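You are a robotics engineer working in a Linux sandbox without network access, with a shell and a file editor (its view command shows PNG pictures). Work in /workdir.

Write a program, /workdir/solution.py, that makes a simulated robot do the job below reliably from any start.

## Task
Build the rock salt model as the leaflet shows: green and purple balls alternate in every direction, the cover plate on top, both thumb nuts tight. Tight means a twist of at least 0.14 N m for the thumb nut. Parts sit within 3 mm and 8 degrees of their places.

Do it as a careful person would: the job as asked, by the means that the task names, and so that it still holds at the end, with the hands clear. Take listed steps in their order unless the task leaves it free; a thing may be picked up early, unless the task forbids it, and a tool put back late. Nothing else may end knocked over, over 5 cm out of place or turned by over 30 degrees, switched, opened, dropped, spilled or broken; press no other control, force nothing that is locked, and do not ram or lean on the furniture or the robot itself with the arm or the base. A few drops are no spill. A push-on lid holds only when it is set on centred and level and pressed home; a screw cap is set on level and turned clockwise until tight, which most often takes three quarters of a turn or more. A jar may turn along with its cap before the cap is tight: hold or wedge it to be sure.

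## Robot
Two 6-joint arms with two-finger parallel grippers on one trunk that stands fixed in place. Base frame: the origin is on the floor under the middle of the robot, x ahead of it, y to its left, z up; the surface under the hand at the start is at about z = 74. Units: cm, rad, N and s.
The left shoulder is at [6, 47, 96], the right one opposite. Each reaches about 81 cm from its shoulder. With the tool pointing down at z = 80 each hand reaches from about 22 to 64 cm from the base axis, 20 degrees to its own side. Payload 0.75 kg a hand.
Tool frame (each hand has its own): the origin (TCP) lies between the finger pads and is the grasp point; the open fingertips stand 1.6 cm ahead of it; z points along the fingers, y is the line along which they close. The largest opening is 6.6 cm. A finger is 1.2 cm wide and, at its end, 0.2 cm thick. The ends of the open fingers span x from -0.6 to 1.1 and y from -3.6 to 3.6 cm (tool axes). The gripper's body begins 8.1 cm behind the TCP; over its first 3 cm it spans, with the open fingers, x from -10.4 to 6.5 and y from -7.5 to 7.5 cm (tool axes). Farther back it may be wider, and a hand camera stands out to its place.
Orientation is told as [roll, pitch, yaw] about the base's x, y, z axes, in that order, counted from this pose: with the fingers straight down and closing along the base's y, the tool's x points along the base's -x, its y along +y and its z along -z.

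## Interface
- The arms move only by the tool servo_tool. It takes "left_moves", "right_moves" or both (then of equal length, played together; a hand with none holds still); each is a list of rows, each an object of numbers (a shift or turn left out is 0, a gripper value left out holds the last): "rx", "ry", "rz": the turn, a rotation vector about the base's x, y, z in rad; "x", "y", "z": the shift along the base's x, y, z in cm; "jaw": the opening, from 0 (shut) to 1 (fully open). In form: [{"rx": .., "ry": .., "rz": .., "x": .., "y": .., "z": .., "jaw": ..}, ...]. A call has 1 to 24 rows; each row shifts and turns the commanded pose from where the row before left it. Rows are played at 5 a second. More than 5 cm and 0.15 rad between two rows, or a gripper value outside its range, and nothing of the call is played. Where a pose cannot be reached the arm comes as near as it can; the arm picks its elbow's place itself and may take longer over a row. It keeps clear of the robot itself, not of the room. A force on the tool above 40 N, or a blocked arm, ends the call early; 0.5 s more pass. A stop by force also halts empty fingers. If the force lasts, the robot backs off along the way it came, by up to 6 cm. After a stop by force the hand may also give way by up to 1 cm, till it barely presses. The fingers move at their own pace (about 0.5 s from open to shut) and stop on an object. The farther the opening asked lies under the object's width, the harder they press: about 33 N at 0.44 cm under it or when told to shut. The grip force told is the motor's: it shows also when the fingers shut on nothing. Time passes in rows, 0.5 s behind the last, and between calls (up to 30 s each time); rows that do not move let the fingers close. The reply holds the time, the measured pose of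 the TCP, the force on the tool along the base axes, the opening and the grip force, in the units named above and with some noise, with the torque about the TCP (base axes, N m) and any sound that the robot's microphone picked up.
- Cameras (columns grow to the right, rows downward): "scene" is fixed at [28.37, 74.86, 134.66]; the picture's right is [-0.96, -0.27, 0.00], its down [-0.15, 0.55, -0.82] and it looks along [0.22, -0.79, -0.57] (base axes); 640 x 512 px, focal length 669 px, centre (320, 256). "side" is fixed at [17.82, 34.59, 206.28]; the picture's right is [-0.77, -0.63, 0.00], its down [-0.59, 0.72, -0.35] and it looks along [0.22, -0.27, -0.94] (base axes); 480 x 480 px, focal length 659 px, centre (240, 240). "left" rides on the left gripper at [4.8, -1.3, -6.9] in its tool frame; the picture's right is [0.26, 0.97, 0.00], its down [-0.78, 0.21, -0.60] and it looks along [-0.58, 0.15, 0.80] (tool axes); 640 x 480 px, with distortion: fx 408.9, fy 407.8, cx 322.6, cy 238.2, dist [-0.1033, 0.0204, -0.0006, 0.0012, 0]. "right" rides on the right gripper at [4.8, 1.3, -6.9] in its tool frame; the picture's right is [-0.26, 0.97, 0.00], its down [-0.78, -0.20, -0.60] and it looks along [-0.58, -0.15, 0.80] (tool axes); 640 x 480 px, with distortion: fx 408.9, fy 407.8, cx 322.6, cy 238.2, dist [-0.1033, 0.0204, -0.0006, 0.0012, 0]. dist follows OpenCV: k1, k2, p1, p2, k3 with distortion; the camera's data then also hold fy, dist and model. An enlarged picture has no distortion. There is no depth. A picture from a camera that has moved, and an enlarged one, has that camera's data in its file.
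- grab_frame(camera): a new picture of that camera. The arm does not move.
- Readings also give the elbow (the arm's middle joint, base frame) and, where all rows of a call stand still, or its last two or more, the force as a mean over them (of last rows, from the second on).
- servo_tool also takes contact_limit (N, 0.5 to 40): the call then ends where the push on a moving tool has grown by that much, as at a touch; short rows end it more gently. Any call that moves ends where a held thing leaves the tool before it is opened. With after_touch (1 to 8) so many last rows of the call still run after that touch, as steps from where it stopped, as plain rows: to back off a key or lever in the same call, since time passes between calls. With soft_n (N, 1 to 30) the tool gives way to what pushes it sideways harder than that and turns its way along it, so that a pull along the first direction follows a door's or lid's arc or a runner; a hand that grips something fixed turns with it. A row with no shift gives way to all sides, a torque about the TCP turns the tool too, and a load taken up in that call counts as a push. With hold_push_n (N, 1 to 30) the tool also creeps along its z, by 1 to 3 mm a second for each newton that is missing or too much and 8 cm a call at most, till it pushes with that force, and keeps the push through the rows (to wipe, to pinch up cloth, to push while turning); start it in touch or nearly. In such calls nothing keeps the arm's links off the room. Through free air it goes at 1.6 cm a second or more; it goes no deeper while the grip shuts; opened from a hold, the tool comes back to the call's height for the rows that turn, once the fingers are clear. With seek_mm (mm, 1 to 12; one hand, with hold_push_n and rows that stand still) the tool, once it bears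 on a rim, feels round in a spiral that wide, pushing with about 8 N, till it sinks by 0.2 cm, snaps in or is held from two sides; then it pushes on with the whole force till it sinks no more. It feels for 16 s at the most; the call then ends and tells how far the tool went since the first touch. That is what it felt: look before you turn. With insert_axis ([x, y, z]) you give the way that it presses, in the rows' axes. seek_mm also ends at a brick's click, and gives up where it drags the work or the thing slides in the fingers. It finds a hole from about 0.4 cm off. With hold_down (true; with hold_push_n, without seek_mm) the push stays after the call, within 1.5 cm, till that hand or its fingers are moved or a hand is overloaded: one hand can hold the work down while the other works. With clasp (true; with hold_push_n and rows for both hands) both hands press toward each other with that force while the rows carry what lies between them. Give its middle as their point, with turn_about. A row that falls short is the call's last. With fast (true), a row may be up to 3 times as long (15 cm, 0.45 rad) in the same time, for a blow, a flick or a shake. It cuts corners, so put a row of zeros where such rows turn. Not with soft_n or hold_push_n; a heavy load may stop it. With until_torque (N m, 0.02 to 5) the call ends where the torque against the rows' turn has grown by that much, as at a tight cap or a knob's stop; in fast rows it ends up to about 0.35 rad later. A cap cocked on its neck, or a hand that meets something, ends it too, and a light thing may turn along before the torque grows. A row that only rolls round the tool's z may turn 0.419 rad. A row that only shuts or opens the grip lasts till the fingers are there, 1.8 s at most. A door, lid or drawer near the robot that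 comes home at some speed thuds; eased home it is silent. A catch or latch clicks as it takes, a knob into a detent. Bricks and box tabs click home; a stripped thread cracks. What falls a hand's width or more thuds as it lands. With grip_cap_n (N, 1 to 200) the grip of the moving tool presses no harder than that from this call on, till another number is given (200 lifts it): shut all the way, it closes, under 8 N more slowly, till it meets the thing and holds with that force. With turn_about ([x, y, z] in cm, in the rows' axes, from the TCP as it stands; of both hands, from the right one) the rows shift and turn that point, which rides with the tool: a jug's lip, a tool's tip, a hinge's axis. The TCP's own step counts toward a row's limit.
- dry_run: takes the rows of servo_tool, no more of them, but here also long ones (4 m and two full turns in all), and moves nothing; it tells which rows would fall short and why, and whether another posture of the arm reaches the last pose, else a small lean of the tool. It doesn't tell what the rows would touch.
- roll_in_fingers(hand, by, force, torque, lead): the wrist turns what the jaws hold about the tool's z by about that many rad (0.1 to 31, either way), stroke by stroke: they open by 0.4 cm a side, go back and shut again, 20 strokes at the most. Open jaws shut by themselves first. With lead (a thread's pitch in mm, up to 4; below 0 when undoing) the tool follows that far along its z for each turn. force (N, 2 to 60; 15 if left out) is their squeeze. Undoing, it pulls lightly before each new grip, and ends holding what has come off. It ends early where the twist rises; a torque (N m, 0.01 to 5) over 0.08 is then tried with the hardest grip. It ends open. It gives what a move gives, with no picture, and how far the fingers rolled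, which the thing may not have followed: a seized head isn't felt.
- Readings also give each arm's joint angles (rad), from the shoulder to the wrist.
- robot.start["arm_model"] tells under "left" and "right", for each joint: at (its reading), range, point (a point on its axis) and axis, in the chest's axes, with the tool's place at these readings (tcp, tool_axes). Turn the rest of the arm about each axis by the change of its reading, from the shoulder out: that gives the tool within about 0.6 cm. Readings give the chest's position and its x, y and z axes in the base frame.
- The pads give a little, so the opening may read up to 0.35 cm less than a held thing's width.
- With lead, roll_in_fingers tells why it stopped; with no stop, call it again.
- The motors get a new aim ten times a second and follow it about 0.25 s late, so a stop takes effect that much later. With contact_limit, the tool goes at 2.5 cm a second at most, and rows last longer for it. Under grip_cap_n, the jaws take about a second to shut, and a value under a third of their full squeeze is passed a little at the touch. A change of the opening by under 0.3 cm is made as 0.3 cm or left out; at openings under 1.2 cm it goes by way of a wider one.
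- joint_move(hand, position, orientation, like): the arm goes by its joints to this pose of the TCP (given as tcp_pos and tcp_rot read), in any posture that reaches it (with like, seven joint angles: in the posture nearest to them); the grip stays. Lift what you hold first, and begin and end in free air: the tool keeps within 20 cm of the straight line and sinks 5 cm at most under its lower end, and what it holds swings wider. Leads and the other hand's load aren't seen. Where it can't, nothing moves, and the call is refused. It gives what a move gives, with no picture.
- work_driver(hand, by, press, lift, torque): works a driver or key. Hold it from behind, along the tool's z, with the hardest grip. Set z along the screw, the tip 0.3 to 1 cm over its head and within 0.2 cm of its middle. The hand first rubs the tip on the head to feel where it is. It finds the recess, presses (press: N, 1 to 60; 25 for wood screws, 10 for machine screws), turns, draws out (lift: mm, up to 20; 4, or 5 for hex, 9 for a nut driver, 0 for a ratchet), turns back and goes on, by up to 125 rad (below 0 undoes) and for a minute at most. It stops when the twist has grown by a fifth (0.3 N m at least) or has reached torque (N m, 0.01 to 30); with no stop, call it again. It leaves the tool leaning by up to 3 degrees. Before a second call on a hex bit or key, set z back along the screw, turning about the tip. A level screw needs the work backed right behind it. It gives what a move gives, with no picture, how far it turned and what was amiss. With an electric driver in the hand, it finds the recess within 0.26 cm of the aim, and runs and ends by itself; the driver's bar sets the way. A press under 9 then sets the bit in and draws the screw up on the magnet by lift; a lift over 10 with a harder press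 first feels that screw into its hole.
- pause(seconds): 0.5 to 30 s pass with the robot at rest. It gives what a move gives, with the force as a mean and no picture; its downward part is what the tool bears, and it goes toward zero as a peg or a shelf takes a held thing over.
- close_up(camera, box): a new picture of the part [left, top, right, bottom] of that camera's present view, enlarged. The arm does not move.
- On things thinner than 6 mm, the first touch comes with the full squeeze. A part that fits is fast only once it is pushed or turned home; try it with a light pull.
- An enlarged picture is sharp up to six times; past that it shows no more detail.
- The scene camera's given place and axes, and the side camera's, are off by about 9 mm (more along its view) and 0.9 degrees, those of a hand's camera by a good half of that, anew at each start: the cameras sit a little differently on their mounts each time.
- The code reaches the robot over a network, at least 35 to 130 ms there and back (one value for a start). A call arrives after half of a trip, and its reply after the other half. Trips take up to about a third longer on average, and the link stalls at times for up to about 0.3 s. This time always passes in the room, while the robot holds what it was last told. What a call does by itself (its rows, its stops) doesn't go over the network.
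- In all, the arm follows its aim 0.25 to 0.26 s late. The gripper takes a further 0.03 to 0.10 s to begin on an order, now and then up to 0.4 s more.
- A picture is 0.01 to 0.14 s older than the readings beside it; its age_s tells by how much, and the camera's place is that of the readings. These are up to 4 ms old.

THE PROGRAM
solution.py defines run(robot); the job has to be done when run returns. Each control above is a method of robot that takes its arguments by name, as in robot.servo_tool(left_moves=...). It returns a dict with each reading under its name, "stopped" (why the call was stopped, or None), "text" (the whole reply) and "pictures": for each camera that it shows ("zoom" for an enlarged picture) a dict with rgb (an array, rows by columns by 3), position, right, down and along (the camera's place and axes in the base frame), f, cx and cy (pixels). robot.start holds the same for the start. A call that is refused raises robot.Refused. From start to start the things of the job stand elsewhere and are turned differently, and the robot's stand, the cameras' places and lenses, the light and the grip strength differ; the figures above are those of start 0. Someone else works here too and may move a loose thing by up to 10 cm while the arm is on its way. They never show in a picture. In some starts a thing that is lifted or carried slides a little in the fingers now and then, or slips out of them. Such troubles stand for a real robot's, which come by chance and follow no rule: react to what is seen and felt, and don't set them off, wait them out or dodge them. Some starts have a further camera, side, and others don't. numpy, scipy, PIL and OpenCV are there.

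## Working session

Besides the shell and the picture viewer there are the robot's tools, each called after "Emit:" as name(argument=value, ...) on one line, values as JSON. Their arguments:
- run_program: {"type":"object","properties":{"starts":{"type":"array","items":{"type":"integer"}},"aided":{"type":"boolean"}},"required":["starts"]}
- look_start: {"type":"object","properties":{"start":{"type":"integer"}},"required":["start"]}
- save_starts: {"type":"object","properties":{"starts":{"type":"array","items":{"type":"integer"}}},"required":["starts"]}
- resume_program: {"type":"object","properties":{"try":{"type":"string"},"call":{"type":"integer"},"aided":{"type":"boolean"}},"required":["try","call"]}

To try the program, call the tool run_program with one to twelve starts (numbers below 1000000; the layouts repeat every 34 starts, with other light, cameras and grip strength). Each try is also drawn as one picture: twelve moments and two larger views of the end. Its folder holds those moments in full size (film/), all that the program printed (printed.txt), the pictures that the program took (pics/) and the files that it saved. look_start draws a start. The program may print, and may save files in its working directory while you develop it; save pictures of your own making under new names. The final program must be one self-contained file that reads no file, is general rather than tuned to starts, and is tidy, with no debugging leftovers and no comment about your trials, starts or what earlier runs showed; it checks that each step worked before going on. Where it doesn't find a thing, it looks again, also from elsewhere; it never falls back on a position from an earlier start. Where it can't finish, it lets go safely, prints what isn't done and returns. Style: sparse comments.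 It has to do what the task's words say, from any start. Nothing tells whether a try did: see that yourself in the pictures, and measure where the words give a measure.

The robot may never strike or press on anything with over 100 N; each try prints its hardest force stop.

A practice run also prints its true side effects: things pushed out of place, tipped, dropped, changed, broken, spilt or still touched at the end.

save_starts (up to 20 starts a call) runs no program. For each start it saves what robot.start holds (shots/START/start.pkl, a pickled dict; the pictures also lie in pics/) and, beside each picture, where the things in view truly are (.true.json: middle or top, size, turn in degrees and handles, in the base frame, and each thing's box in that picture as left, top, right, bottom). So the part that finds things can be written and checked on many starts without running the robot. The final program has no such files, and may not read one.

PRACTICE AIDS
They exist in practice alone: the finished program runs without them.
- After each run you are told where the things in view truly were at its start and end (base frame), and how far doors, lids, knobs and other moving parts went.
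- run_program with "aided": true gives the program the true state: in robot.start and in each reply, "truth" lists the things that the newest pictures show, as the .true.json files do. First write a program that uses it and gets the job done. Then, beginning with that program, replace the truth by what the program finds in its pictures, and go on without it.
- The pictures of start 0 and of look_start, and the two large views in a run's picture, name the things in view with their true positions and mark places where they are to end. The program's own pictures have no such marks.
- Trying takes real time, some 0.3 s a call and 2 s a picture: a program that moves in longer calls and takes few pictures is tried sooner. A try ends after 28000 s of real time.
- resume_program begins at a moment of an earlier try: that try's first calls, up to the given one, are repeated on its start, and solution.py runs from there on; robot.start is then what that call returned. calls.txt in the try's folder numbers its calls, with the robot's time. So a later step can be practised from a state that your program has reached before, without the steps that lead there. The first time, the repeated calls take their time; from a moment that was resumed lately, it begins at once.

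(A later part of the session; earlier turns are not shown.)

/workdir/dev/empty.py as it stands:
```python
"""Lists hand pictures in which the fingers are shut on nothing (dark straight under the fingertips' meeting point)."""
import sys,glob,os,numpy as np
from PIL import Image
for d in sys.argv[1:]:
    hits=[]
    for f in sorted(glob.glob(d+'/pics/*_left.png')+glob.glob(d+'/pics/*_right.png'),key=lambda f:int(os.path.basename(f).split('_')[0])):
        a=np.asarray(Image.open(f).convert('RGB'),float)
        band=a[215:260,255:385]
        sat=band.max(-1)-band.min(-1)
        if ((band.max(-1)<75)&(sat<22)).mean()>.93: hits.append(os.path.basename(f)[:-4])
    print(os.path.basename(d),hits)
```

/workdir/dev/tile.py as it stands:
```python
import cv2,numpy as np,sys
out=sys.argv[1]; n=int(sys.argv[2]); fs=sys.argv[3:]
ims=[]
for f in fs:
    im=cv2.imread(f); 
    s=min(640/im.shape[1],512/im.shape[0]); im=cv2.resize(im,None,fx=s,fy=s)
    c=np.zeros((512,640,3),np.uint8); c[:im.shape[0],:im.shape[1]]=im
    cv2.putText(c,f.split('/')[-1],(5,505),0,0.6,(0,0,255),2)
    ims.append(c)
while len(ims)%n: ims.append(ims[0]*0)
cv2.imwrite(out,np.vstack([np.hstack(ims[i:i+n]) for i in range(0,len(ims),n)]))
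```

Emit:
run_program(starts=[722,723,724,725,726,727,728,729,730,731,732,733])

```text
start 722: the program ran to its end; ended at 1820 s after 1046 calls; force stops 0; side effects: none; picture: runs/068_start722/film.png
truly, at the start (base frame, cm): sodium ball middle [47.2, -21.2, 76.3], turned -63.0 degrees; sodium ball middle [44.4, -29.4, 76.3], turned -63.0 degrees; chloride ball middle [49.9, -26.5, 77.2], turned -63.0 degrees; chloride ball middle [44.5, -15.9, 77.2], turned -63.0 degrees; sodium ball middle [39.0, -18.7, 76.3], turned -63.0 degrees; sodium ball middle [48.7, 15.2, 76.3], turned -126.0 degrees; chloride ball middle [41.7, -24.0, 77.2], turned -63.0 degrees; chloride ball middle [52.3, 20.1, 77.2], turned -126.0 degrees; sodium ball middle [43.7, 18.9, 76.3], turned -126.0 degrees; sodium ball middle [47.2, 23.7, 76.3], turned -126.0 degrees; chloride ball middle [55.8, 25.0, 77.2], turned -126.0 degrees; chloride ball middle [50.7, 28.6, 77.2], turned -126.0 degrees; cover plate middle [59.8, -26.0, 76.0], turned -96.0 degrees; thumb nut middle [60.5, -19.6, 75.5], turned 84.0 degrees; thumb nut middle [59.1, -32.4, 75.5], turned 84.0 degrees; peg board middle [44.5, -22.6, 75.1], turned -63.0 degrees
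truly, at the end (base frame, cm): sodium ball middle [53.8, 0.0, 83.9], turned -15.0 degrees; sodium ball middle [53.7, 0.1, 77.8], turned -18.0 degrees; chloride ball middle [53.7, 0.1, 80.8], turned -15.0 degrees; chloride ball middle [50.3, -0.3, 83.9], turned -12.0 degrees; sodium ball middle [50.4, -0.2, 80.9], turned -12.0 degrees; sodium ball middle [50.1, 3.1, 83.9], turned -164.0 degrees; chloride ball middle [50.4, -0.3, 77.8], turned -11.0 degrees; chloride ball middle [50.1, 3.0, 80.8], turned -152.0 degrees; sodium ball middle [50.0, 3.1, 77.8], turned -165.0 degrees; sodium ball middle [53.4, 3.3, 80.9], turned -164.0 degrees; chloride ball middle [53.4, 3.4, 83.9], turned -164.0 degrees; chloride ball middle [53.5, 3.3, 77.8], turned -174.0 degrees; cover plate middle [51.9, 1.5, 86.3], turned 5.0 degrees; thumb nut middle [50.4, -0.3, 87.4], turned 21.0 degrees; thumb nut middle [53.4, 3.4, 87.4], turned 113.0 degrees; peg board middle [44.5, -22.8, 75.1], turned -63.0 degrees
The rock salt model is built.

start 723: the program ran to its end; ended at 1845 s after 1056 calls; force stops 0; side effects: none; picture: runs/068_start723/film.png
truly, at the start (base frame, cm): sodium ball middle [44.1, -17.3, 76.3], turned -75.0 degrees; sodium ball middle [39.7, -24.7, 76.3], turned -75.0 degrees; chloride ball middle [45.7, -23.1, 77.2], turned -75.0 degrees; chloride ball middle [42.5, -11.5, 77.2], turned -75.0 degrees; sodium ball middle [36.5, -13.2, 76.3], turned -75.0 degrees; sodium ball middle [62.3, 15.7, 76.3], turned -119.0 degrees; chloride ball middle [38.1, -19.0, 77.2], turned -75.0 degrees; chloride ball middle [65.2, 21.0, 77.2], turned -119.0 degrees; sodium ball middle [56.9, 18.7, 76.3], turned -119.0 degrees; sodium ball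 middle [59.8, 24.0, 76.3], turned -119.0 degrees; chloride ball middle [68.2, 26.2, 77.2], turned -119.0 degrees; chloride ball middle [62.7, 29.2, 77.2], turned -119.0 degrees; cover plate middle [61.3, -18.1, 76.0], turned -96.0 degrees; thumb nut middle [62.0, -11.7, 75.5], turned 84.0 degrees; thumb nut middle [60.6, -24.4, 75.5], turned 84.0 degrees; peg board middle [41.1, -18.1, 75.1], turned -75.0 degrees
truly, at the end (base frame, cm): sodium ball middle [53.5, -0.2, 83.9], turned -26.0 degrees; sodium ball middle [53.6, -0.1, 77.8], turned -43.0 degrees; chloride ball middle [53.5, -0.1, 80.8], turned -27.0 degrees; chloride ball middle [50.2, -0.4, 83.9], turned -23.0 degrees; sodium ball middle [50.2, -0.3, 80.9], turned -24.0 degrees; sodium ball middle [49.9, 3.0, 83.9], turned -161.0 degrees; chloride ball middle [50.2, -0.3, 77.8], turned -24.0 degrees; chloride ball middle [49.9, 3.0, 80.8], turned -158.0 degrees; sodium ball middle [49.9, 3.0, 77.8], turned -157.0 degrees; sodium ball middle [53.3, 3.2, 80.9], turned -159.0 degrees; chloride ball middle [53.2, 3.2, 83.9], turned -159.0 degrees; chloride ball middle [53.3, 3.2, 77.8], turned -159.0 degrees; cover plate middle [51.7, 1.4, 86.3], turned 4.0 degrees; thumb nut middle [53.3, 3.2, 87.4], turned 54.0 degrees; thumb nut middle [50.2, -0.4, 87.4], turned 83.0 degrees; peg board middle [61.9, 22.5, 75.1], turned -120.0 degrees
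The rock salt model is built.

start 724: the program ran to its end; ended at 1840 s after 1055 calls; force stops 0; side effects: none; picture: runs/068_start724/film.png
truly, at the start (base frame, cm): sodium ball middle [48.5, -21.4, 76.3], turned -92.0 degrees; sodium ball middle [42.1, -27.2, 76.3], turned -92.0 degrees; chloride ball middle [48.3, -27.4, 77.2], turned -92.0 degrees; chloride ball middle [48.7, -15.4, 77.2], turned -92.0 degrees; sodium ball middle [42.5, -15.2, 76.3], turned -92.0 degrees; sodium ball middle [50.6, 13.4, 76.3], turned -78.0 degrees; chloride ball middle [42.3, -21.2, 77.2], turned -92.0 degrees; chloride ball middle [49.4, 19.2, 77.2], turned -78.0 degrees; sodium ball middle [44.5, 12.1, 76.3], turned -78.0 degrees; sodium ball middle [43.3, 18.0, 76.3], turned -78.0 degrees; chloride ball middle [48.1, 25.1, 77.2], turned -78.0 degrees; chloride ball middle [42.1, 23.9, 77.2], turned -78.0 degrees; cover plate middle [64.1, -10.4, 76.0], turned -90.0 degrees; thumb nut middle [64.1, -4.0, 75.5], turned 90.0 degrees; thumb nut middle [64.0, -16.8, 75.5], turned 90.0 degrees; peg board middle [45.4, -21.3, 75.1], turned -92.0 degrees
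truly, at the end (base frame, cm): sodium ball middle [53.5, -0.6, 83.9], turned -47.0 degrees; sodium ball middle [53.5, -0.6, 77.8], turned -61.0 degrees; chloride ball middle [53.5, -0.7, 80.8], turned -37.0 degrees; chloride ball middle [50.1, -0.6, 83.9], turned -48.0 degrees; sodium ball middle [50.1, -0.7, 80.9], turned -46.0 degrees; sodium ball middle [50.2, 2.7, 83.9], turned -118.0 degrees; chloride ball middle [50.2, -0.6, 77.8], turned -39.0 degrees; chloride ball middle [53.5, 2.8, 83.9], turned -122.0 degrees; sodium ball middle [53.5, 2.8, 80.9], turned -121.0 degrees; sodium ball middle [50.1, 2.7, 77.8], turned -129.0 degrees; chloride ball middle [50.2, 2.7, 80.8], turned -127.0 degrees; chloride ball middle [53.4, 2.7, 77.8], turned -123.0 degrees; cover plate middle [51.8, 1.1, 86.3], turned 0.0 degrees; thumb nut middle [53.5, 2.7, 87.4], turned -10.0 degrees; thumb nut middle [50.2, -0.6, 87.4], turned 4.0 degrees; peg board middle [45.0, -22.0, 75.1], turned -92.0 degrees
The rock salt model is built.

start 725: the program ran to its end; ended at 1854 s after 1105 calls; force stops 0; side effects: none; picture: runs/068_start725/film.png
truly, at the start (base frame, cm): sodium ball middle [49.5, -20.5, 76.3], turned -61.0 degrees; sodium ball middle [46.9, -28.8, 76.3], turned -61.0 degrees; chloride ball middle [52.4, -25.8, 77.2], turned -61.0 degrees; chloride ball middle [46.6, -15.3, 77.2], turned -61.0 degrees; sodium ball middle [41.2, -18.3, 76.3], turned -61.0 degrees; sodium ball middle [61.7, 15.9, 76.3], turned -72.0 degrees; chloride ball middle [44.0, -23.5, 77.2], turned -61.0 degrees; chloride ball middle [59.8, 21.6, 77.2], turned -72.0 degrees; sodium ball middle [55.8, 14.0, 76.3], turned -72.0 degrees; sodium ball middle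 [54.0, 19.7, 76.3], turned -72.0 degrees; chloride ball middle [58.0, 27.3, 77.2], turned -72.0 degrees; chloride ball middle [52.1, 25.4, 77.2], turned -72.0 degrees; cover plate middle [65.6, -18.7, 76.0], turned -94.0 degrees; thumb nut middle [66.1, -12.3, 75.5], turned 86.0 degrees; thumb nut middle [65.2, -25.1, 75.5], turned 86.0 degrees; lattice stand middle [51.5, 1.0, 80.9], turned -90.0 degrees
truly, at the end (base frame, cm): sodium ball middle [53.6, -0.7, 83.9], turned -17.0 degrees; sodium ball middle [53.5, -0.7, 77.8], turned -22.0 degrees; chloride ball middle [53.5, -0.7, 80.8], turned -20.0 degrees; chloride ball middle [50.2, -0.7, 83.9], turned -15.0 degrees; sodium ball middle [50.3, -0.8, 80.9], turned -14.0 degrees; sodium ball middle [50.3, 2.6, 83.9], turned -116.0 degrees; chloride ball middle [50.2, -0.8, 77.8], turned -15.0 degrees; chloride ball middle [53.6, 2.7, 83.9], turned -115.0 degrees; sodium ball middle [53.7, 2.6, 80.9], turned -104.0 degrees; sodium ball middle [50.3, 2.6, 77.8], turned -115.0 degrees; chloride ball middle [50.3, 2.6, 80.8], turned -117.0 degrees; chloride ball middle [53.6, 2.6, 77.8], turned -114.0 degrees; cover plate middle [51.9, 1.0, 86.3], turned 0.0 degrees; thumb nut middle [53.6, 2.6, 87.4], turned 56.0 degrees; thumb nut middle [50.2, -0.7, 87.4], turned 11.0 degrees; peg board middle [46.7, -21.9, 75.1], turned -61.0 degrees
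The rock salt model is built.

start 726: the program ran to its end; ended at 1776 s after 1044 calls; force stops 0; side effects: none; picture: runs/068_start726/film.png
truly, at the start (base frame, cm): sodium ball middle [45.9, -19.0, 76.3], turned -92.0 degrees; sodium ball middle [39.6, -24.8, 76.3], turned -92.0 degrees; chloride ball middle [45.8, -25.0, 77.2], turned -92.0 degrees; chloride ball middle [46.1, -13.0, 77.2], turned -92.0 degrees; sodium ball middle [39.9, -12.8, 76.3], turned -92.0 degrees; sodium ball middle [57.1, 16.3, 76.3], turned -98.0 degrees; chloride ball middle [39.7, -18.8, 77.2], turned -92.0 degrees; chloride ball middle [57.9, 22.3, 77.2], turned -98.0 degrees; sodium ball middle [50.9, 17.2, 76.3], turned -98.0 degrees; sodium ball middle [51.8, 23.2, 76.3], turned -98.0 degrees; chloride ball middle [58.8, 28.2, 77.2], turned -98.0 degrees; chloride ball middle [52.6, 29.1, 77.2], turned -98.0 degrees; cover plate middle [57.9, -16.1, 76.0], turned -109.0 degrees; thumb nut middle [60.0, -10.1, 75.5], turned 71.0 degrees; thumb nut middle [55.8, -22.2, 75.5], turned 71.0 degrees; peg board middle [42.8, -18.9, 75.1], turned -92.0 degrees
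truly, at the end (base frame, cm): sodium ball middle [53.3, -0.6, 83.9], turned -47.0 degrees; sodium ball middle [53.3, -0.5, 77.8], turned -41.0 degrees; chloride ball middle [53.3, -0.6, 80.8], turned -48.0 degrees; chloride ball middle [49.9, -0.6, 83.9], turned -45.0 degrees; sodium ball middle [50.0, -0.5, 80.9], turned -47.0 degrees; sodium ball middle [49.9, 2.7, 83.9], turned -140.0 degrees; chloride ball middle [49.9, -0.6, 77.8], turned -40.0 degrees; chloride ball middle [53.2, 2.9, 83.9], turned -145.0 degrees; sodium ball middle [53.3, 2.8, 80.9], turned -141.0 degrees; sodium ball middle [49.9, 2.8, 77.8], turned -140.0 degrees; chloride ball middle [49.9, 2.8, 80.8], turned -140.0 degrees; chloride ball middle [53.3, 2.8, 77.8], turned -142.0 degrees; cover plate middle [51.6, 1.2, 86.3], turned 1.0 degrees; thumb nut middle [53.3, 2.8, 87.4], turned 14.0 degrees; thumb nut middle [50.0, -0.6, 87.4], turned 61.0 degrees; peg board middle [54.3, 22.9, 75.1], turned -98.0 degrees
The rock salt model is built.

start 727: the program ran to its end; ended at 1734 s after 1038 calls; force stops 0; side effects: none; picture: runs/068_start727/film.png
truly, at the start (base frame, cm): sodium ball middle [49.6, -21.7, 76.3], turned -122.0 degrees; sodium ball middle [41.1, -23.5, 76.3], turned -122.0 degrees; chloride ball middle [46.3, -26.8, 77.2], turned -122.0 degrees; chloride ball middle [52.8, -16.7, 77.2], turned -122.0 degrees; sodium ball middle [47.5, -13.4, 76.3], turned -122.0 degrees; sodium ball middle [43.6, 13.6, 76.3], turned -97.0 degrees; chloride ball middle [44.3, -18.4, 77.2], turned -122.0 degrees; chloride ball middle [44.3, 19.6, 77.2], turned -97.0 degrees; sodium ball middle [37.4, 14.4, 76.3], turned -97.0 degrees; sodium ball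 middle [38.2, 20.4, 76.3], turned -97.0 degrees; chloride ball middle [45.1, 25.5, 77.2], turned -97.0 degrees; chloride ball middle [39.0, 26.3, 77.2], turned -97.0 degrees; cover plate middle [64.1, -18.8, 76.0], turned -79.0 degrees; thumb nut middle [62.9, -12.6, 75.5], turned 101.0 degrees; thumb nut middle [65.3, -25.1, 75.5], turned 101.0 degrees; peg board middle [41.3, 20.0, 75.1], turned -97.0 degrees
truly, at the end (base frame, cm): sodium ball middle [50.1, -0.4, 80.9], turned -73.0 degrees; sodium ball middle [53.5, -0.3, 77.8], turned -75.0 degrees; chloride ball middle [50.2, -0.5, 77.8], turned -74.0 degrees; chloride ball middle [50.2, -0.4, 83.9], turned -73.0 degrees; sodium ball middle [53.5, -0.3, 83.9], turned -75.0 degrees; sodium ball middle [50.0, 2.9, 83.9], turned -141.0 degrees; chloride ball middle [53.5, -0.3, 80.8], turned -76.0 degrees; chloride ball middle [53.3, 3.1, 83.9], turned -140.0 degrees; sodium ball middle [53.4, 3.0, 80.9], turned -140.0 degrees; sodium ball middle [50.1, 2.9, 77.8], turned -140.0 degrees; chloride ball middle [50.0, 2.9, 80.8], turned -140.0 degrees; chloride ball middle [53.4, 3.1, 77.8], turned -142.0 degrees; cover plate middle [51.7, 1.4, 86.3], turned 3.0 degrees; thumb nut middle [50.2, -0.4, 87.4], turned 60.0 degrees; thumb nut middle [53.4, 3.1, 87.4], turned 93.0 degrees; peg board middle [46.5, -20.3, 75.1], turned -122.0 degrees
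The rock salt model is built.

start 728: the program ran to its end; ended at 1686 s after 1028 calls; force stops 0; side effects: none; picture: runs/068_start728/film.png
truly, at the start (base frame, cm): sodium ball middle [50.4, -20.9, 76.3], turned -89.0 degrees; sodium ball middle [44.3, -27.0, 76.3], turned -89.0 degrees; chloride ball middle [50.5, -26.9, 77.2], turned -89.0 degrees; chloride ball middle [50.3, -14.9, 77.2], turned -89.0 degrees; sodium ball middle [44.1, -15.0, 76.3], turned -89.0 degrees; sodium ball middle [49.7, 18.6, 76.3], turned -112.0 degrees; chloride ball middle [44.2, -21.0, 77.2], turned -89.0 degrees; chloride ball middle [52.0, 24.2, 77.2], turned -112.0 degrees; sodium ball middle [44.0, 21.0, 76.3], turned -112.0 degrees; sodium ball middle [46.3, 26.5, 76.3], turned -112.0 degrees; chloride ball middle [54.2, 29.8, 77.2], turned -112.0 degrees; chloride ball middle [48.5, 32.1, 77.2], turned -112.0 degrees; cover plate middle [63.8, -21.7, 76.0], turned -75.0 degrees; thumb nut middle [62.2, -15.5, 75.5], turned 105.0 degrees; thumb nut middle [65.5, -27.9, 75.5], turned 105.0 degrees; peg board middle [47.3, -20.9, 75.1], turned -89.0 degrees
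truly, at the end (base frame, cm): sodium ball middle [53.8, 0.0, 83.9], turned -35.0 degrees; sodium ball middle [53.8, 0.1, 77.8], turned -34.0 degrees; chloride ball middle [53.8, 0.0, 80.8], turned -34.0 degrees; chloride ball middle [50.4, -0.1, 83.9], turned -39.0 degrees; sodium ball middle [50.5, -0.2, 80.9], turned -52.0 degrees; sodium ball middle [50.2, 3.1, 83.9], turned -152.0 degrees; chloride ball middle [50.3, -0.2, 77.8], turned -41.0 degrees; chloride ball middle [53.5, 3.4, 83.9], turned -150.0 degrees; sodium ball middle [53.5, 3.4, 80.9], turned -152.0 degrees; sodium ball middle [50.2, 3.1, 77.8], turned -153.0 degrees; chloride ball middle [50.2, 3.1, 80.8], turned -152.0 degrees; chloride ball middle [53.5, 3.4, 77.8], turned -162.0 degrees; cover plate middle [52.0, 1.7, 86.3], turned 4.0 degrees; thumb nut middle [50.4, -0.2, 87.4], turned 65.0 degrees; thumb nut middle [53.5, 3.4, 87.4], turned 112.0 degrees; peg board middle [47.0, -21.4, 75.1], turned -89.0 degrees
The rock salt model is built.

start 729: the program ran to its end; ended at 1770 s after 1070 calls; force stops 0; side effects: none; picture: runs/068_start729/film.png
truly, at the start (base frame, cm): sodium ball middle [53.1, -24.1, 76.3], turned -128.0 degrees; sodium ball middle [44.5, -25.1, 76.3], turned -128.0 degrees; chloride ball middle [49.5, -28.9, 77.2], turned -128.0 degrees; chloride ball middle [56.8, -19.4, 77.2], turned -128.0 degrees; sodium ball middle [51.8, -15.6, 76.3], turned -128.0 degrees; sodium ball middle [43.3, 15.3, 76.3], turned -96.0 degrees; chloride ball middle [48.2, -20.3, 77.2], turned -128.0 degrees; chloride ball middle [44.0, 21.3, 77.2], turned -96.0 degrees; sodium ball middle [37.2, 15.9, 76.3], turned -96.0 degrees; sodium ball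 middle [37.8, 21.9, 76.3], turned -96.0 degrees; chloride ball middle [44.6, 27.2, 77.2], turned -96.0 degrees; chloride ball middle [38.4, 27.9, 77.2], turned -96.0 degrees; cover plate middle [66.3, -16.0, 76.0], turned -93.0 degrees; thumb nut middle [66.6, -9.6, 75.5], turned 87.0 degrees; thumb nut middle [66.0, -22.4, 75.5], turned 87.0 degrees; peg board middle [50.7, -22.2, 75.1], turned -128.0 degrees
truly, at the end (base frame, cm): sodium ball middle [50.1, -0.6, 80.9], turned -78.0 degrees; sodium ball middle [53.4, -0.7, 77.8], turned -76.0 degrees; chloride ball middle [50.1, -0.7, 77.8], turned -71.0 degrees; chloride ball middle [50.1, -0.7, 83.9], turned -81.0 degrees; sodium ball middle [53.5, -0.7, 83.9], turned -80.0 degrees; sodium ball middle [50.1, 2.6, 83.9], turned -140.0 degrees; chloride ball middle [53.4, -0.7, 80.8], turned -80.0 degrees; chloride ball middle [53.4, 2.7, 83.9], turned -137.0 degrees; sodium ball middle [53.4, 2.6, 80.9], turned -137.0 degrees; sodium ball middle [50.1, 2.6, 77.8], turned -139.0 degrees; chloride ball middle [50.1, 2.6, 80.8], turned -139.0 degrees; chloride ball middle [53.5, 2.6, 77.8], turned -137.0 degrees; cover plate middle [51.7, 1.0, 86.3], turned 0.0 degrees; thumb nut middle [53.4, 2.6, 87.4], turned 39.0 degrees; thumb nut middle [50.1, -0.7, 87.4], turned 76.0 degrees; peg board middle [50.5, -22.4, 75.1], turned -127.0 degrees
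The rock salt model is built.

start 730: the program ran to its end; ended at 1692 s after 1022 calls; force stops 0; side effects: none; picture: runs/068_start730/film.png
truly, at the start (base frame, cm): sodium ball middle [49.1, -17.0, 76.3], turned -66.0 degrees; sodium ball middle [45.9, -25.0, 76.3], turned -66.0 degrees; chloride ball middle [51.6, -22.5, 77.2], turned -66.0 degrees; chloride ball middle [46.6, -11.6, 77.2], turned -66.0 degrees; sodium ball middle [41.0, -14.1, 76.3], turned -66.0 degrees; sodium ball middle [52.4, 15.0, 76.3], turned -95.0 degrees; chloride ball middle [43.4, -19.6, 77.2], turned -66.0 degrees; chloride ball middle [52.9, 20.9, 77.2], turned -95.0 degrees; sodium ball middle [46.2, 15.5, 76.3], turned -95.0 degrees; sodium ball middle [46.7, 21.5, 76.3], turned -95.0 degrees; chloride ball middle [53.4, 26.9, 77.2], turned -95.0 degrees; chloride ball middle [47.2, 27.4, 77.2], turned -95.0 degrees; cover plate middle [60.8, -15.2, 76.0], turned -88.0 degrees; thumb nut middle [60.5, -8.8, 75.5], turned 92.0 degrees; thumb nut middle [61.1, -21.6, 75.5], turned 92.0 degrees; peg board middle [46.3, -18.3, 75.1], turned -66.0 degrees
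truly, at the end (base frame, cm): sodium ball middle [53.4, -0.4, 83.9], turned -17.0 degrees; sodium ball middle [53.3, -0.4, 77.8], turned -19.0 degrees; chloride ball middle [53.4, -0.4, 80.8], turned -18.0 degrees; chloride ball middle [50.0, -0.5, 83.9], turned -17.0 degrees; sodium ball middle [50.1, -0.5, 80.9], turned -17.0 degrees; sodium ball middle [49.9, 2.8, 83.9], turned -141.0 degrees; chloride ball middle [50.0, -0.5, 77.8], turned -17.0 degrees; chloride ball middle [53.3, 2.9, 83.9], turned -137.0 degrees; sodium ball middle [53.3, 2.9, 80.9], turned -137.0 degrees; sodium ball middle [49.9, 2.8, 77.8], turned -138.0 degrees; chloride ball middle [49.9, 2.8, 80.8], turned -139.0 degrees; chloride ball middle [53.3, 3.0, 77.8], turned -146.0 degrees; cover plate middle [51.6, 1.2, 86.3], turned 1.0 degrees; thumb nut middle [53.3, 3.0, 87.4], turned 35.0 degrees; thumb nut middle [50.0, -0.5, 87.4], turned 92.0 degrees; peg board middle [45.8, -18.8, 75.1], turned -66.0 degrees
The rock salt model is built.

start 731: the program ran to its end; ended at 1948 s after 1169 calls; force stops 0; side effects: none; picture: runs/068_start731/film.png
truly, at the start (base frame, cm): sodium ball middle [48.7, -21.2, 76.3], turned -71.0 degrees; sodium ball middle [44.8, -28.9, 76.3], turned -71.0 degrees; chloride ball middle [50.7, -26.9, 77.2], turned -71.0 degrees; chloride ball middle [46.8, -15.5, 77.2], turned -71.0 degrees; sodium ball middle [40.9, -17.6, 76.3], turned -71.0 degrees; sodium ball middle [47.8, 20.2, 76.3], turned -59.0 degrees; chloride ball middle [42.9, -23.2, 77.2], turned -71.0 degrees; chloride ball middle [44.7, 25.4, 77.2], turned -59.0 degrees; sodium ball middle [42.5, 17.0, 76.3], turned -59.0 degrees; sodium ball middle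 [39.4, 22.2, 76.3], turned -59.0 degrees; chloride ball middle [41.6, 30.5, 77.2], turned -59.0 degrees; chloride ball middle [36.3, 27.3, 77.2], turned -59.0 degrees; cover plate middle [62.4, -16.7, 76.0], turned -85.0 degrees; thumb nut middle [61.8, -10.3, 75.5], turned 95.0 degrees; thumb nut middle [62.9, -23.0, 75.5], turned 95.0 degrees; lattice stand middle [51.5, 1.0, 80.9], turned -90.0 degrees
truly, at the end (base frame, cm): sodium ball middle [54.3, 0.9, 83.9], turned -14.0 degrees; sodium ball middle [54.3, 0.9, 77.8], turned -7.0 degrees; chloride ball middle [54.3, 0.9, 80.8], turned -6.0 degrees; chloride ball middle [51.0, 0.4, 83.9], turned -14.0 degrees; sodium ball middle [51.0, 0.4, 80.9], turned -15.0 degrees; sodium ball middle [50.5, 3.7, 83.9], turned -92.0 degrees; chloride ball middle [51.0, 0.3, 77.8], turned -15.0 degrees; chloride ball middle [53.7, 4.3, 83.9], turned -93.0 degrees; sodium ball middle [53.8, 4.2, 80.9], turned -93.0 degrees; sodium ball middle [50.4, 3.7, 77.8], turned -94.0 degrees; chloride ball middle [50.5, 3.7, 80.8], turned -102.0 degrees; chloride ball middle [53.8, 4.2, 77.8], turned -93.0 degrees; cover plate middle [52.3, 2.3, 86.3], turned 10.0 degrees; thumb nut middle [53.8, 4.2, 87.4], turned 30.0 degrees; thumb nut middle [51.0, 0.4, 87.4], turned 47.0 degrees; peg board middle [45.6, -22.8, 75.1], turned -70.0 degrees
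The rock salt model is built.

start 732: the program ran to its end; ended at 1767 s after 1035 calls; force stops 0; side effects: none; picture: runs/068_start732/film.png
truly, at the start (base frame, cm): sodium ball middle [54.0, -23.4, 76.3], turned -111.0 degrees; sodium ball middle [46.0, -26.8, 76.3], turned -111.0 degrees; chloride ball middle [51.8, -29.0, 77.2], turned -111.0 degrees; chloride ball middle [56.1, -17.9, 77.2], turned -111.0 degrees; sodium ball middle [50.4, -15.6, 76.3], turned -111.0 degrees; sodium ball middle [60.9, 17.7, 76.3], turned -72.0 degrees; chloride ball middle [48.2, -21.2, 77.2], turned -111.0 degrees; chloride ball middle [59.0, 23.4, 77.2], turned -72.0 degrees; sodium ball middle [55.0, 15.8, 76.3], turned -72.0 degrees; sodium ball middle [53.1, 21.5, 76.3], turned -72.0 degrees; chloride ball middle [57.2, 29.1, 77.2], turned -72.0 degrees; chloride ball middle [51.3, 27.2, 77.2], turned -72.0 degrees; cover plate middle [66.7, -19.1, 76.0], turned -93.0 degrees; thumb nut middle [67.1, -12.7, 75.5], turned 87.0 degrees; thumb nut middle [66.3, -25.5, 75.5], turned 87.0 degrees; lattice stand middle [51.5, 1.0, 80.9], turned -90.0 degrees
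truly, at the end (base frame, cm): sodium ball middle [50.0, -0.5, 80.9], turned -61.0 degrees; sodium ball middle [53.3, -0.5, 77.8], turned -56.0 degrees; chloride ball middle [49.9, -0.6, 77.8], turned -55.0 degrees; chloride ball middle [50.0, -0.5, 83.9], turned -61.0 degrees; sodium ball middle [53.3, -0.5, 83.9], turned -64.0 degrees; sodium ball middle [49.9, 2.7, 83.9], turned -111.0 degrees; chloride ball middle [53.3, -0.5, 80.8], turned -64.0 degrees; chloride ball middle [53.3, 2.9, 83.9], turned -114.0 degrees; sodium ball middle [53.3, 2.9, 80.9], turned -114.0 degrees; sodium ball middle [49.9, 2.7, 77.8], turned -114.0 degrees; chloride ball middle [49.9, 2.7, 80.9], turned -159.0 degrees; chloride ball middle [53.2, 2.8, 77.8], turned -113.0 degrees; cover plate middle [51.6, 1.2, 86.3], turned 1.0 degrees; thumb nut middle [53.3, 2.9, 87.4], turned 21.0 degrees; thumb nut middle [50.0, -0.6, 87.4], turned 81.0 degrees; peg board middle [50.7, -22.5, 75.1], turned -111.0 degrees
The rock salt model is built.

start 733: the program ran to its end; ended at 1842 s after 1066 calls; force stops 0; side effects: none; picture: runs/068_start733/film.png
truly, at the start (base frame, cm): sodium ball middle [55.0, -23.4, 76.3], turned -88.0 degrees; sodium ball middle [49.0, -29.6, 76.3], turned -88.0 degrees; chloride ball middle [55.2, -29.4, 77.2], turned -88.0 degrees; chloride ball middle [54.7, -17.4, 77.2], turned -88.0 degrees; sodium ball middle [48.5, -17.7, 76.3], turned -88.0 degrees; sodium ball middle [61.3, 19.4, 76.3], turned -71.0 degrees; chloride ball middle [48.8, -23.6, 77.2], turned -88.0 degrees; chloride ball middle [59.3, 25.1, 77.2], turned -71.0 degrees; sodium ball middle [55.4, 17.4, 76.3], turned -71.0 degrees; sodium ball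 middle [53.5, 23.1, 76.3], turned -71.0 degrees; chloride ball middle [57.4, 30.8, 77.2], turned -71.0 degrees; chloride ball middle [51.5, 28.7, 77.2], turned -71.0 degrees; cover plate middle [65.4, -15.1, 76.0], turned -95.0 degrees; thumb nut middle [66.1, -8.7, 75.5], turned 85.0 degrees; thumb nut middle [64.8, -21.5, 75.5], turned 85.0 degrees; lattice stand middle [51.5, 1.0, 80.9], turned -90.0 degrees
truly, at the end (base frame, cm): sodium ball middle [53.2, -0.5, 83.9], turned -40.0 degrees; sodium ball middle [53.2, -0.6, 77.8], turned -43.0 degrees; chloride ball middle [53.2, -0.6, 80.8], turned -40.0 degrees; chloride ball middle [49.8, -0.6, 83.9], turned -40.0 degrees; sodium ball middle [49.9, -0.7, 80.9], turned -40.0 degrees; sodium ball middle [49.8, 2.7, 83.9], turned -118.0 degrees; chloride ball middle [49.8, -0.6, 77.8], turned -40.0 degrees; chloride ball middle [53.2, 2.7, 83.9], turned -113.0 degrees; sodium ball middle [53.1, 2.7, 80.9], turned -112.0 degrees; sodium ball middle [49.8, 2.7, 77.8], turned -116.0 degrees; chloride ball middle [49.8, 2.7, 80.8], turned -118.0 degrees; chloride ball middle [53.2, 2.7, 77.8], turned -112.0 degrees; cover plate middle [51.5, 1.0, 86.3], turned 0.0 degrees; thumb nut middle [53.2, 2.8, 87.4], turned 32.0 degrees; thumb nut middle [49.9, -0.6, 87.4], turned 58.0 degrees; peg board middle [51.5, -23.7, 75.1], turned -87.0 degrees
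The rock salt model is built.
```

```bash
cd /workdir; python3 dev/empty.py runs/068_*; md5sum solution.py dev/solution_068.py runs/068_start733/solution.py
for r in runs/068_*; do echo $(basename $r) zooms $(ls $r/pics | grep -c 'zoom.png') first-zoom $(ls $r/pics | grep 'zoom.png' | sort -n | head -1) calls $(wc -l < $r/calls.txt); done
python3 dev/tile.py /tmp/end.png 4 $(for r in runs/068_*; do echo $r/pics/$(ls $r/pics | grep -E '(left|right).png' | sort -n | tail -1); done)
```

```text
068_start722 []
068_start723 []
068_start724 []
068_start725 []
068_start726 []
068_start727 []
068_start728 []
068_start729 []
068_start730 []
068_start731 []
068_start732 []
068_start733 []
e192c1a53acd2654c465300da1d62bd6  solution.py
e192c1a53acd2654c465300da1d62bd6  dev/solution_068.py
e192c1a53acd2654c465300da1d62bd6  runs/068_start733/solution.py
068_start722 zooms 12 first-zoom 424_zoom.png calls 1046
068_start723 zooms 10 first-zoom 443_zoom.png calls 1056
068_start724 zooms 10 first-zoom 442_zoom.png calls 1055
068_start725 zooms 13 first-zoom 476_zoom.png calls 1105
068_start726 zooms 8 first-zoom 442_zoom.png calls 1044
068_start727 zooms 9 first-zoom 431_zoom.png calls 1038
068_start728 zooms 8 first-zoom 439_zoom.png calls 1028
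068_start729 zooms 8 first-zoom 467_zoom.png calls 1070
068_start730 zooms 10 first-zoom 438_zoom.png calls 1022
068_start731 zooms 19 first-zoom 456_zoom.png calls 1169
068_start732 zooms 10 first-zoom 421_zoom.png calls 1035
068_start733 zooms 11 first-zoom 425_zoom.png calls 1066
```

View /workdir/runs/068_start731/film.png

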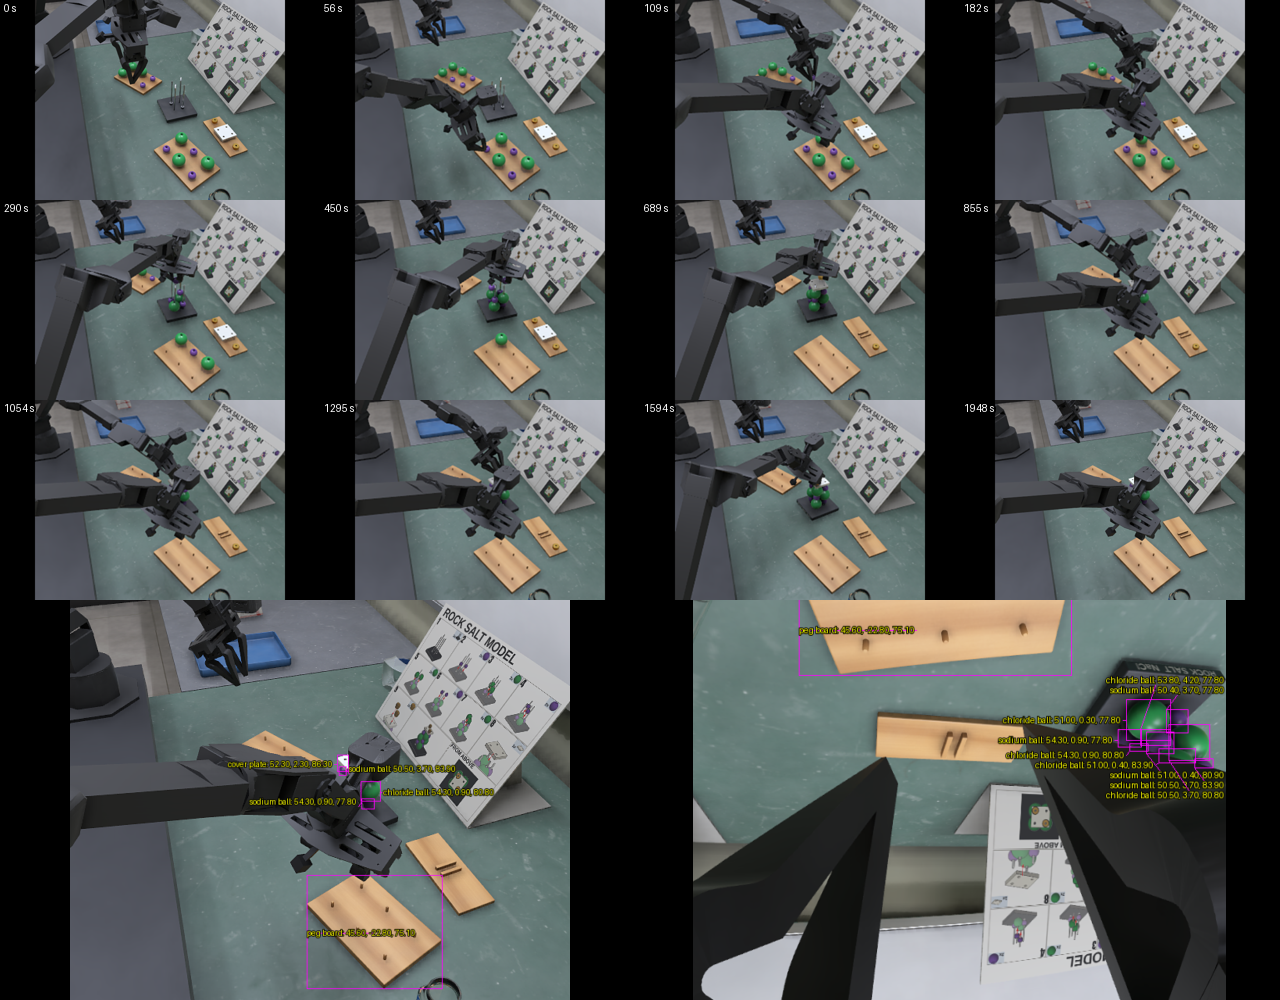

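```bash
cd /workdir && python3 dev/tile.py /tmp/z731.png 5 $(ls runs/068_start731/pics | grep 'zoom.png' | sort -n | sed 's|^|runs/068_start731/pics/|') && python3 -c "
import cv2
for f in ('/tmp/z731.png','/tmp/end.png'):
    im=cv2.imread(f); cv2.imwrite(f,cv2.resize(im,None,fx=.55,fy=.55,interpolation=cv2.INTER_AREA))"
```

```text
(no output)
```

View /tmp/z731.png

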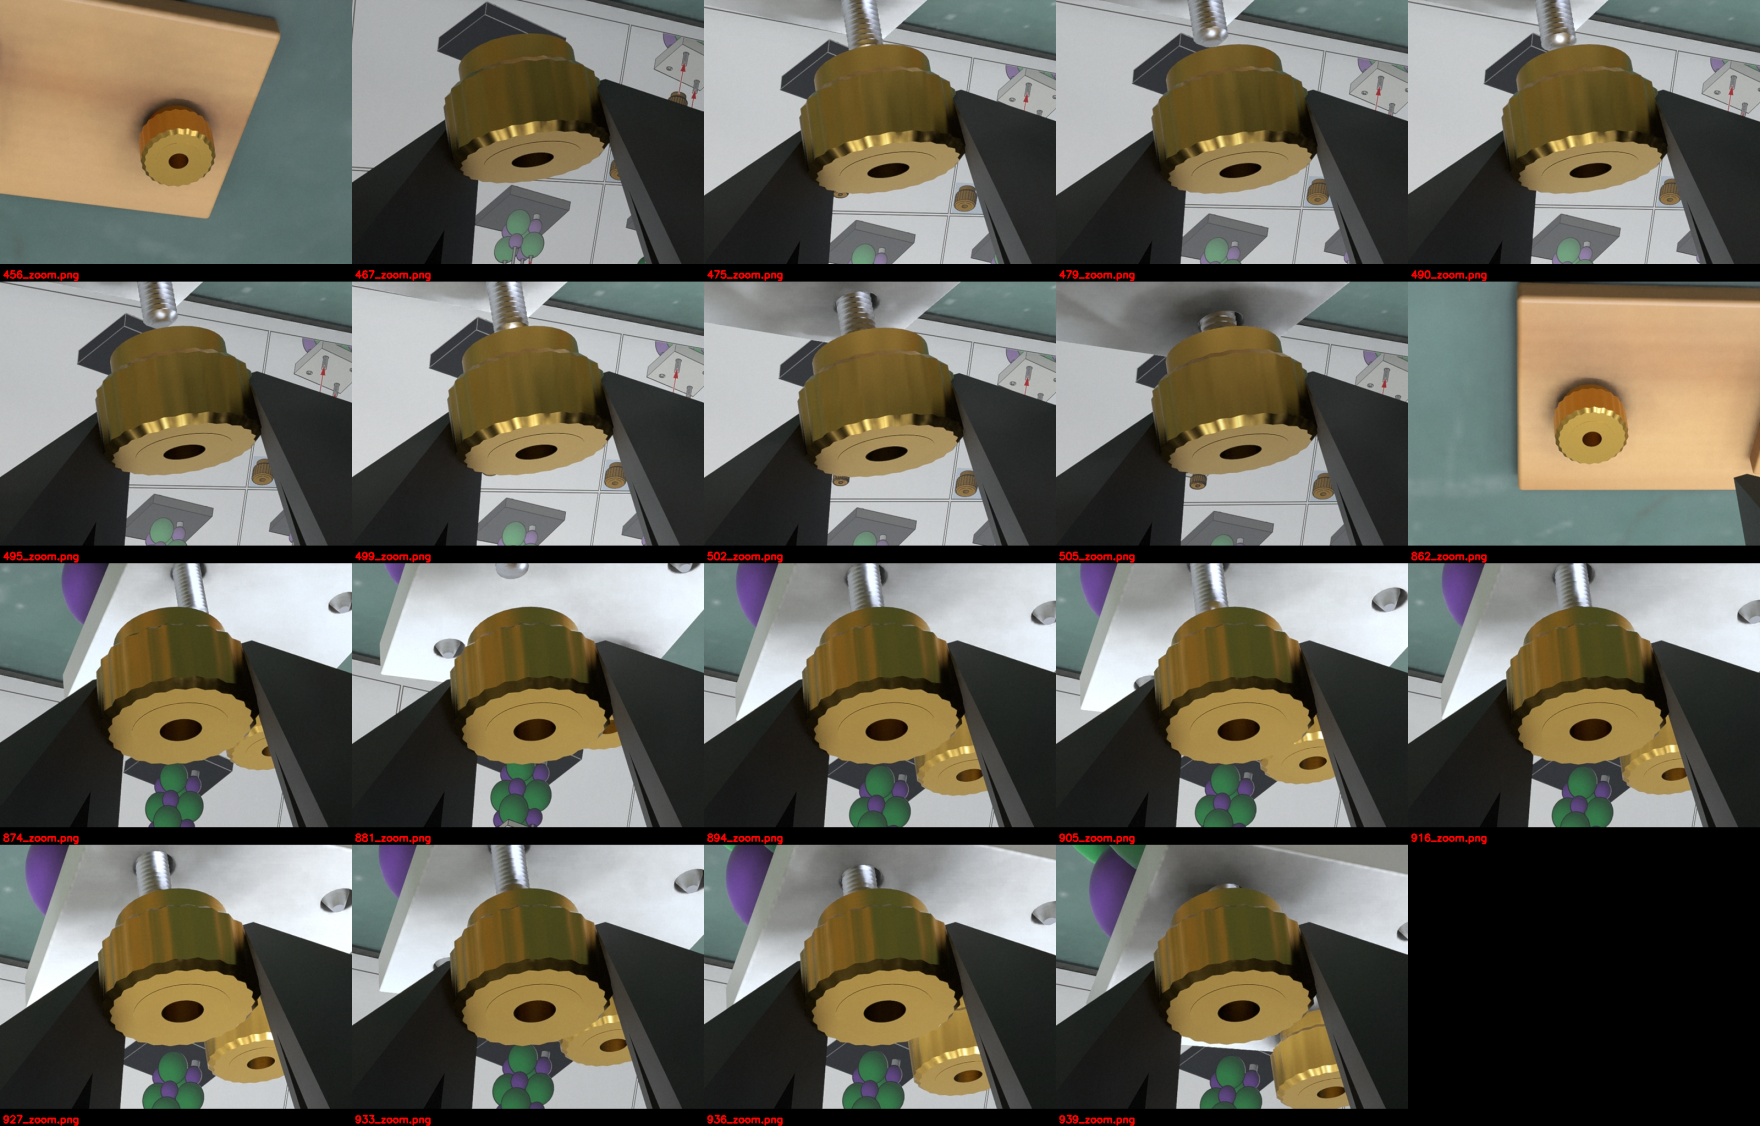

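View /tmp/end.png

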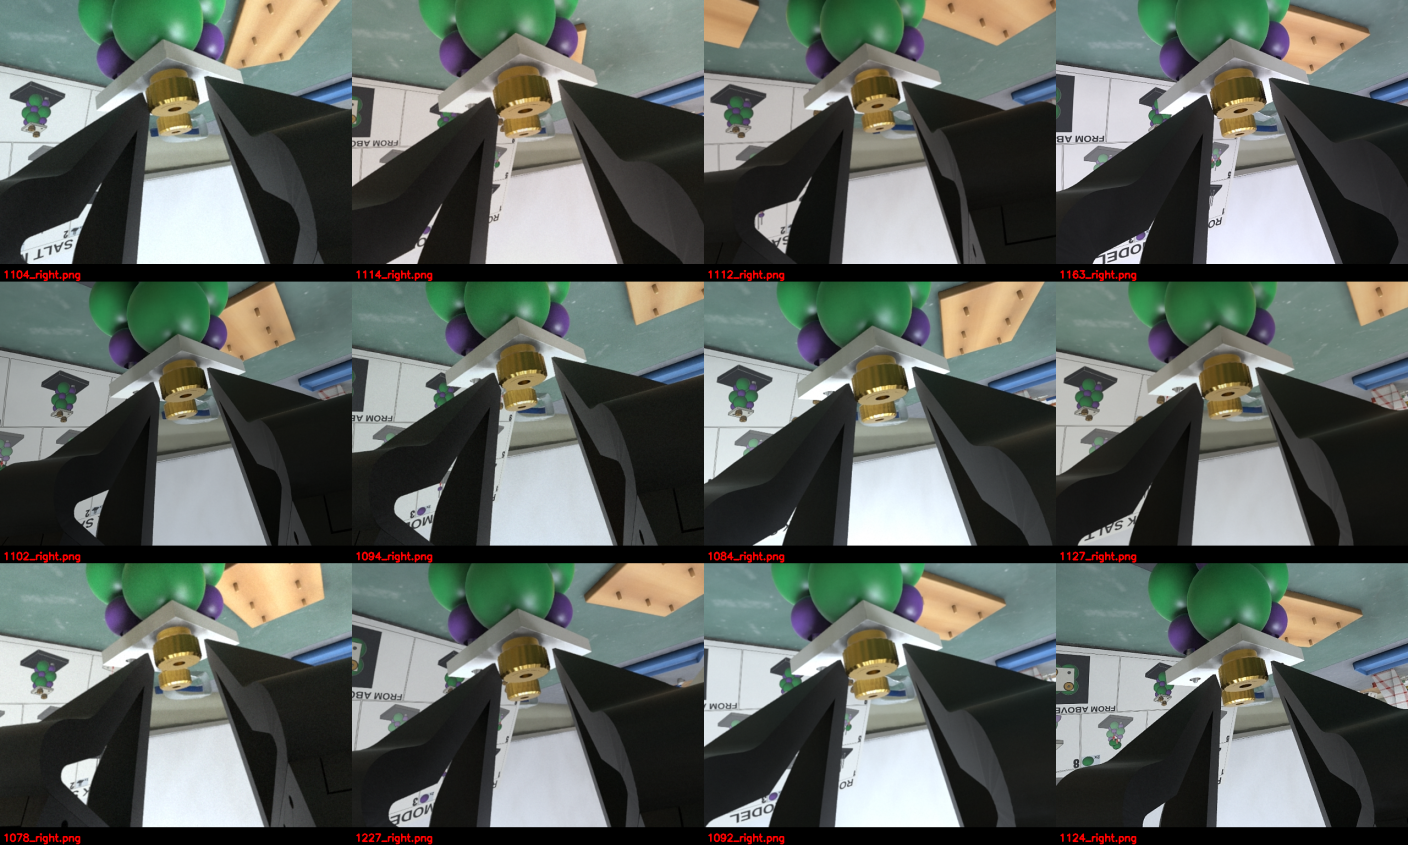

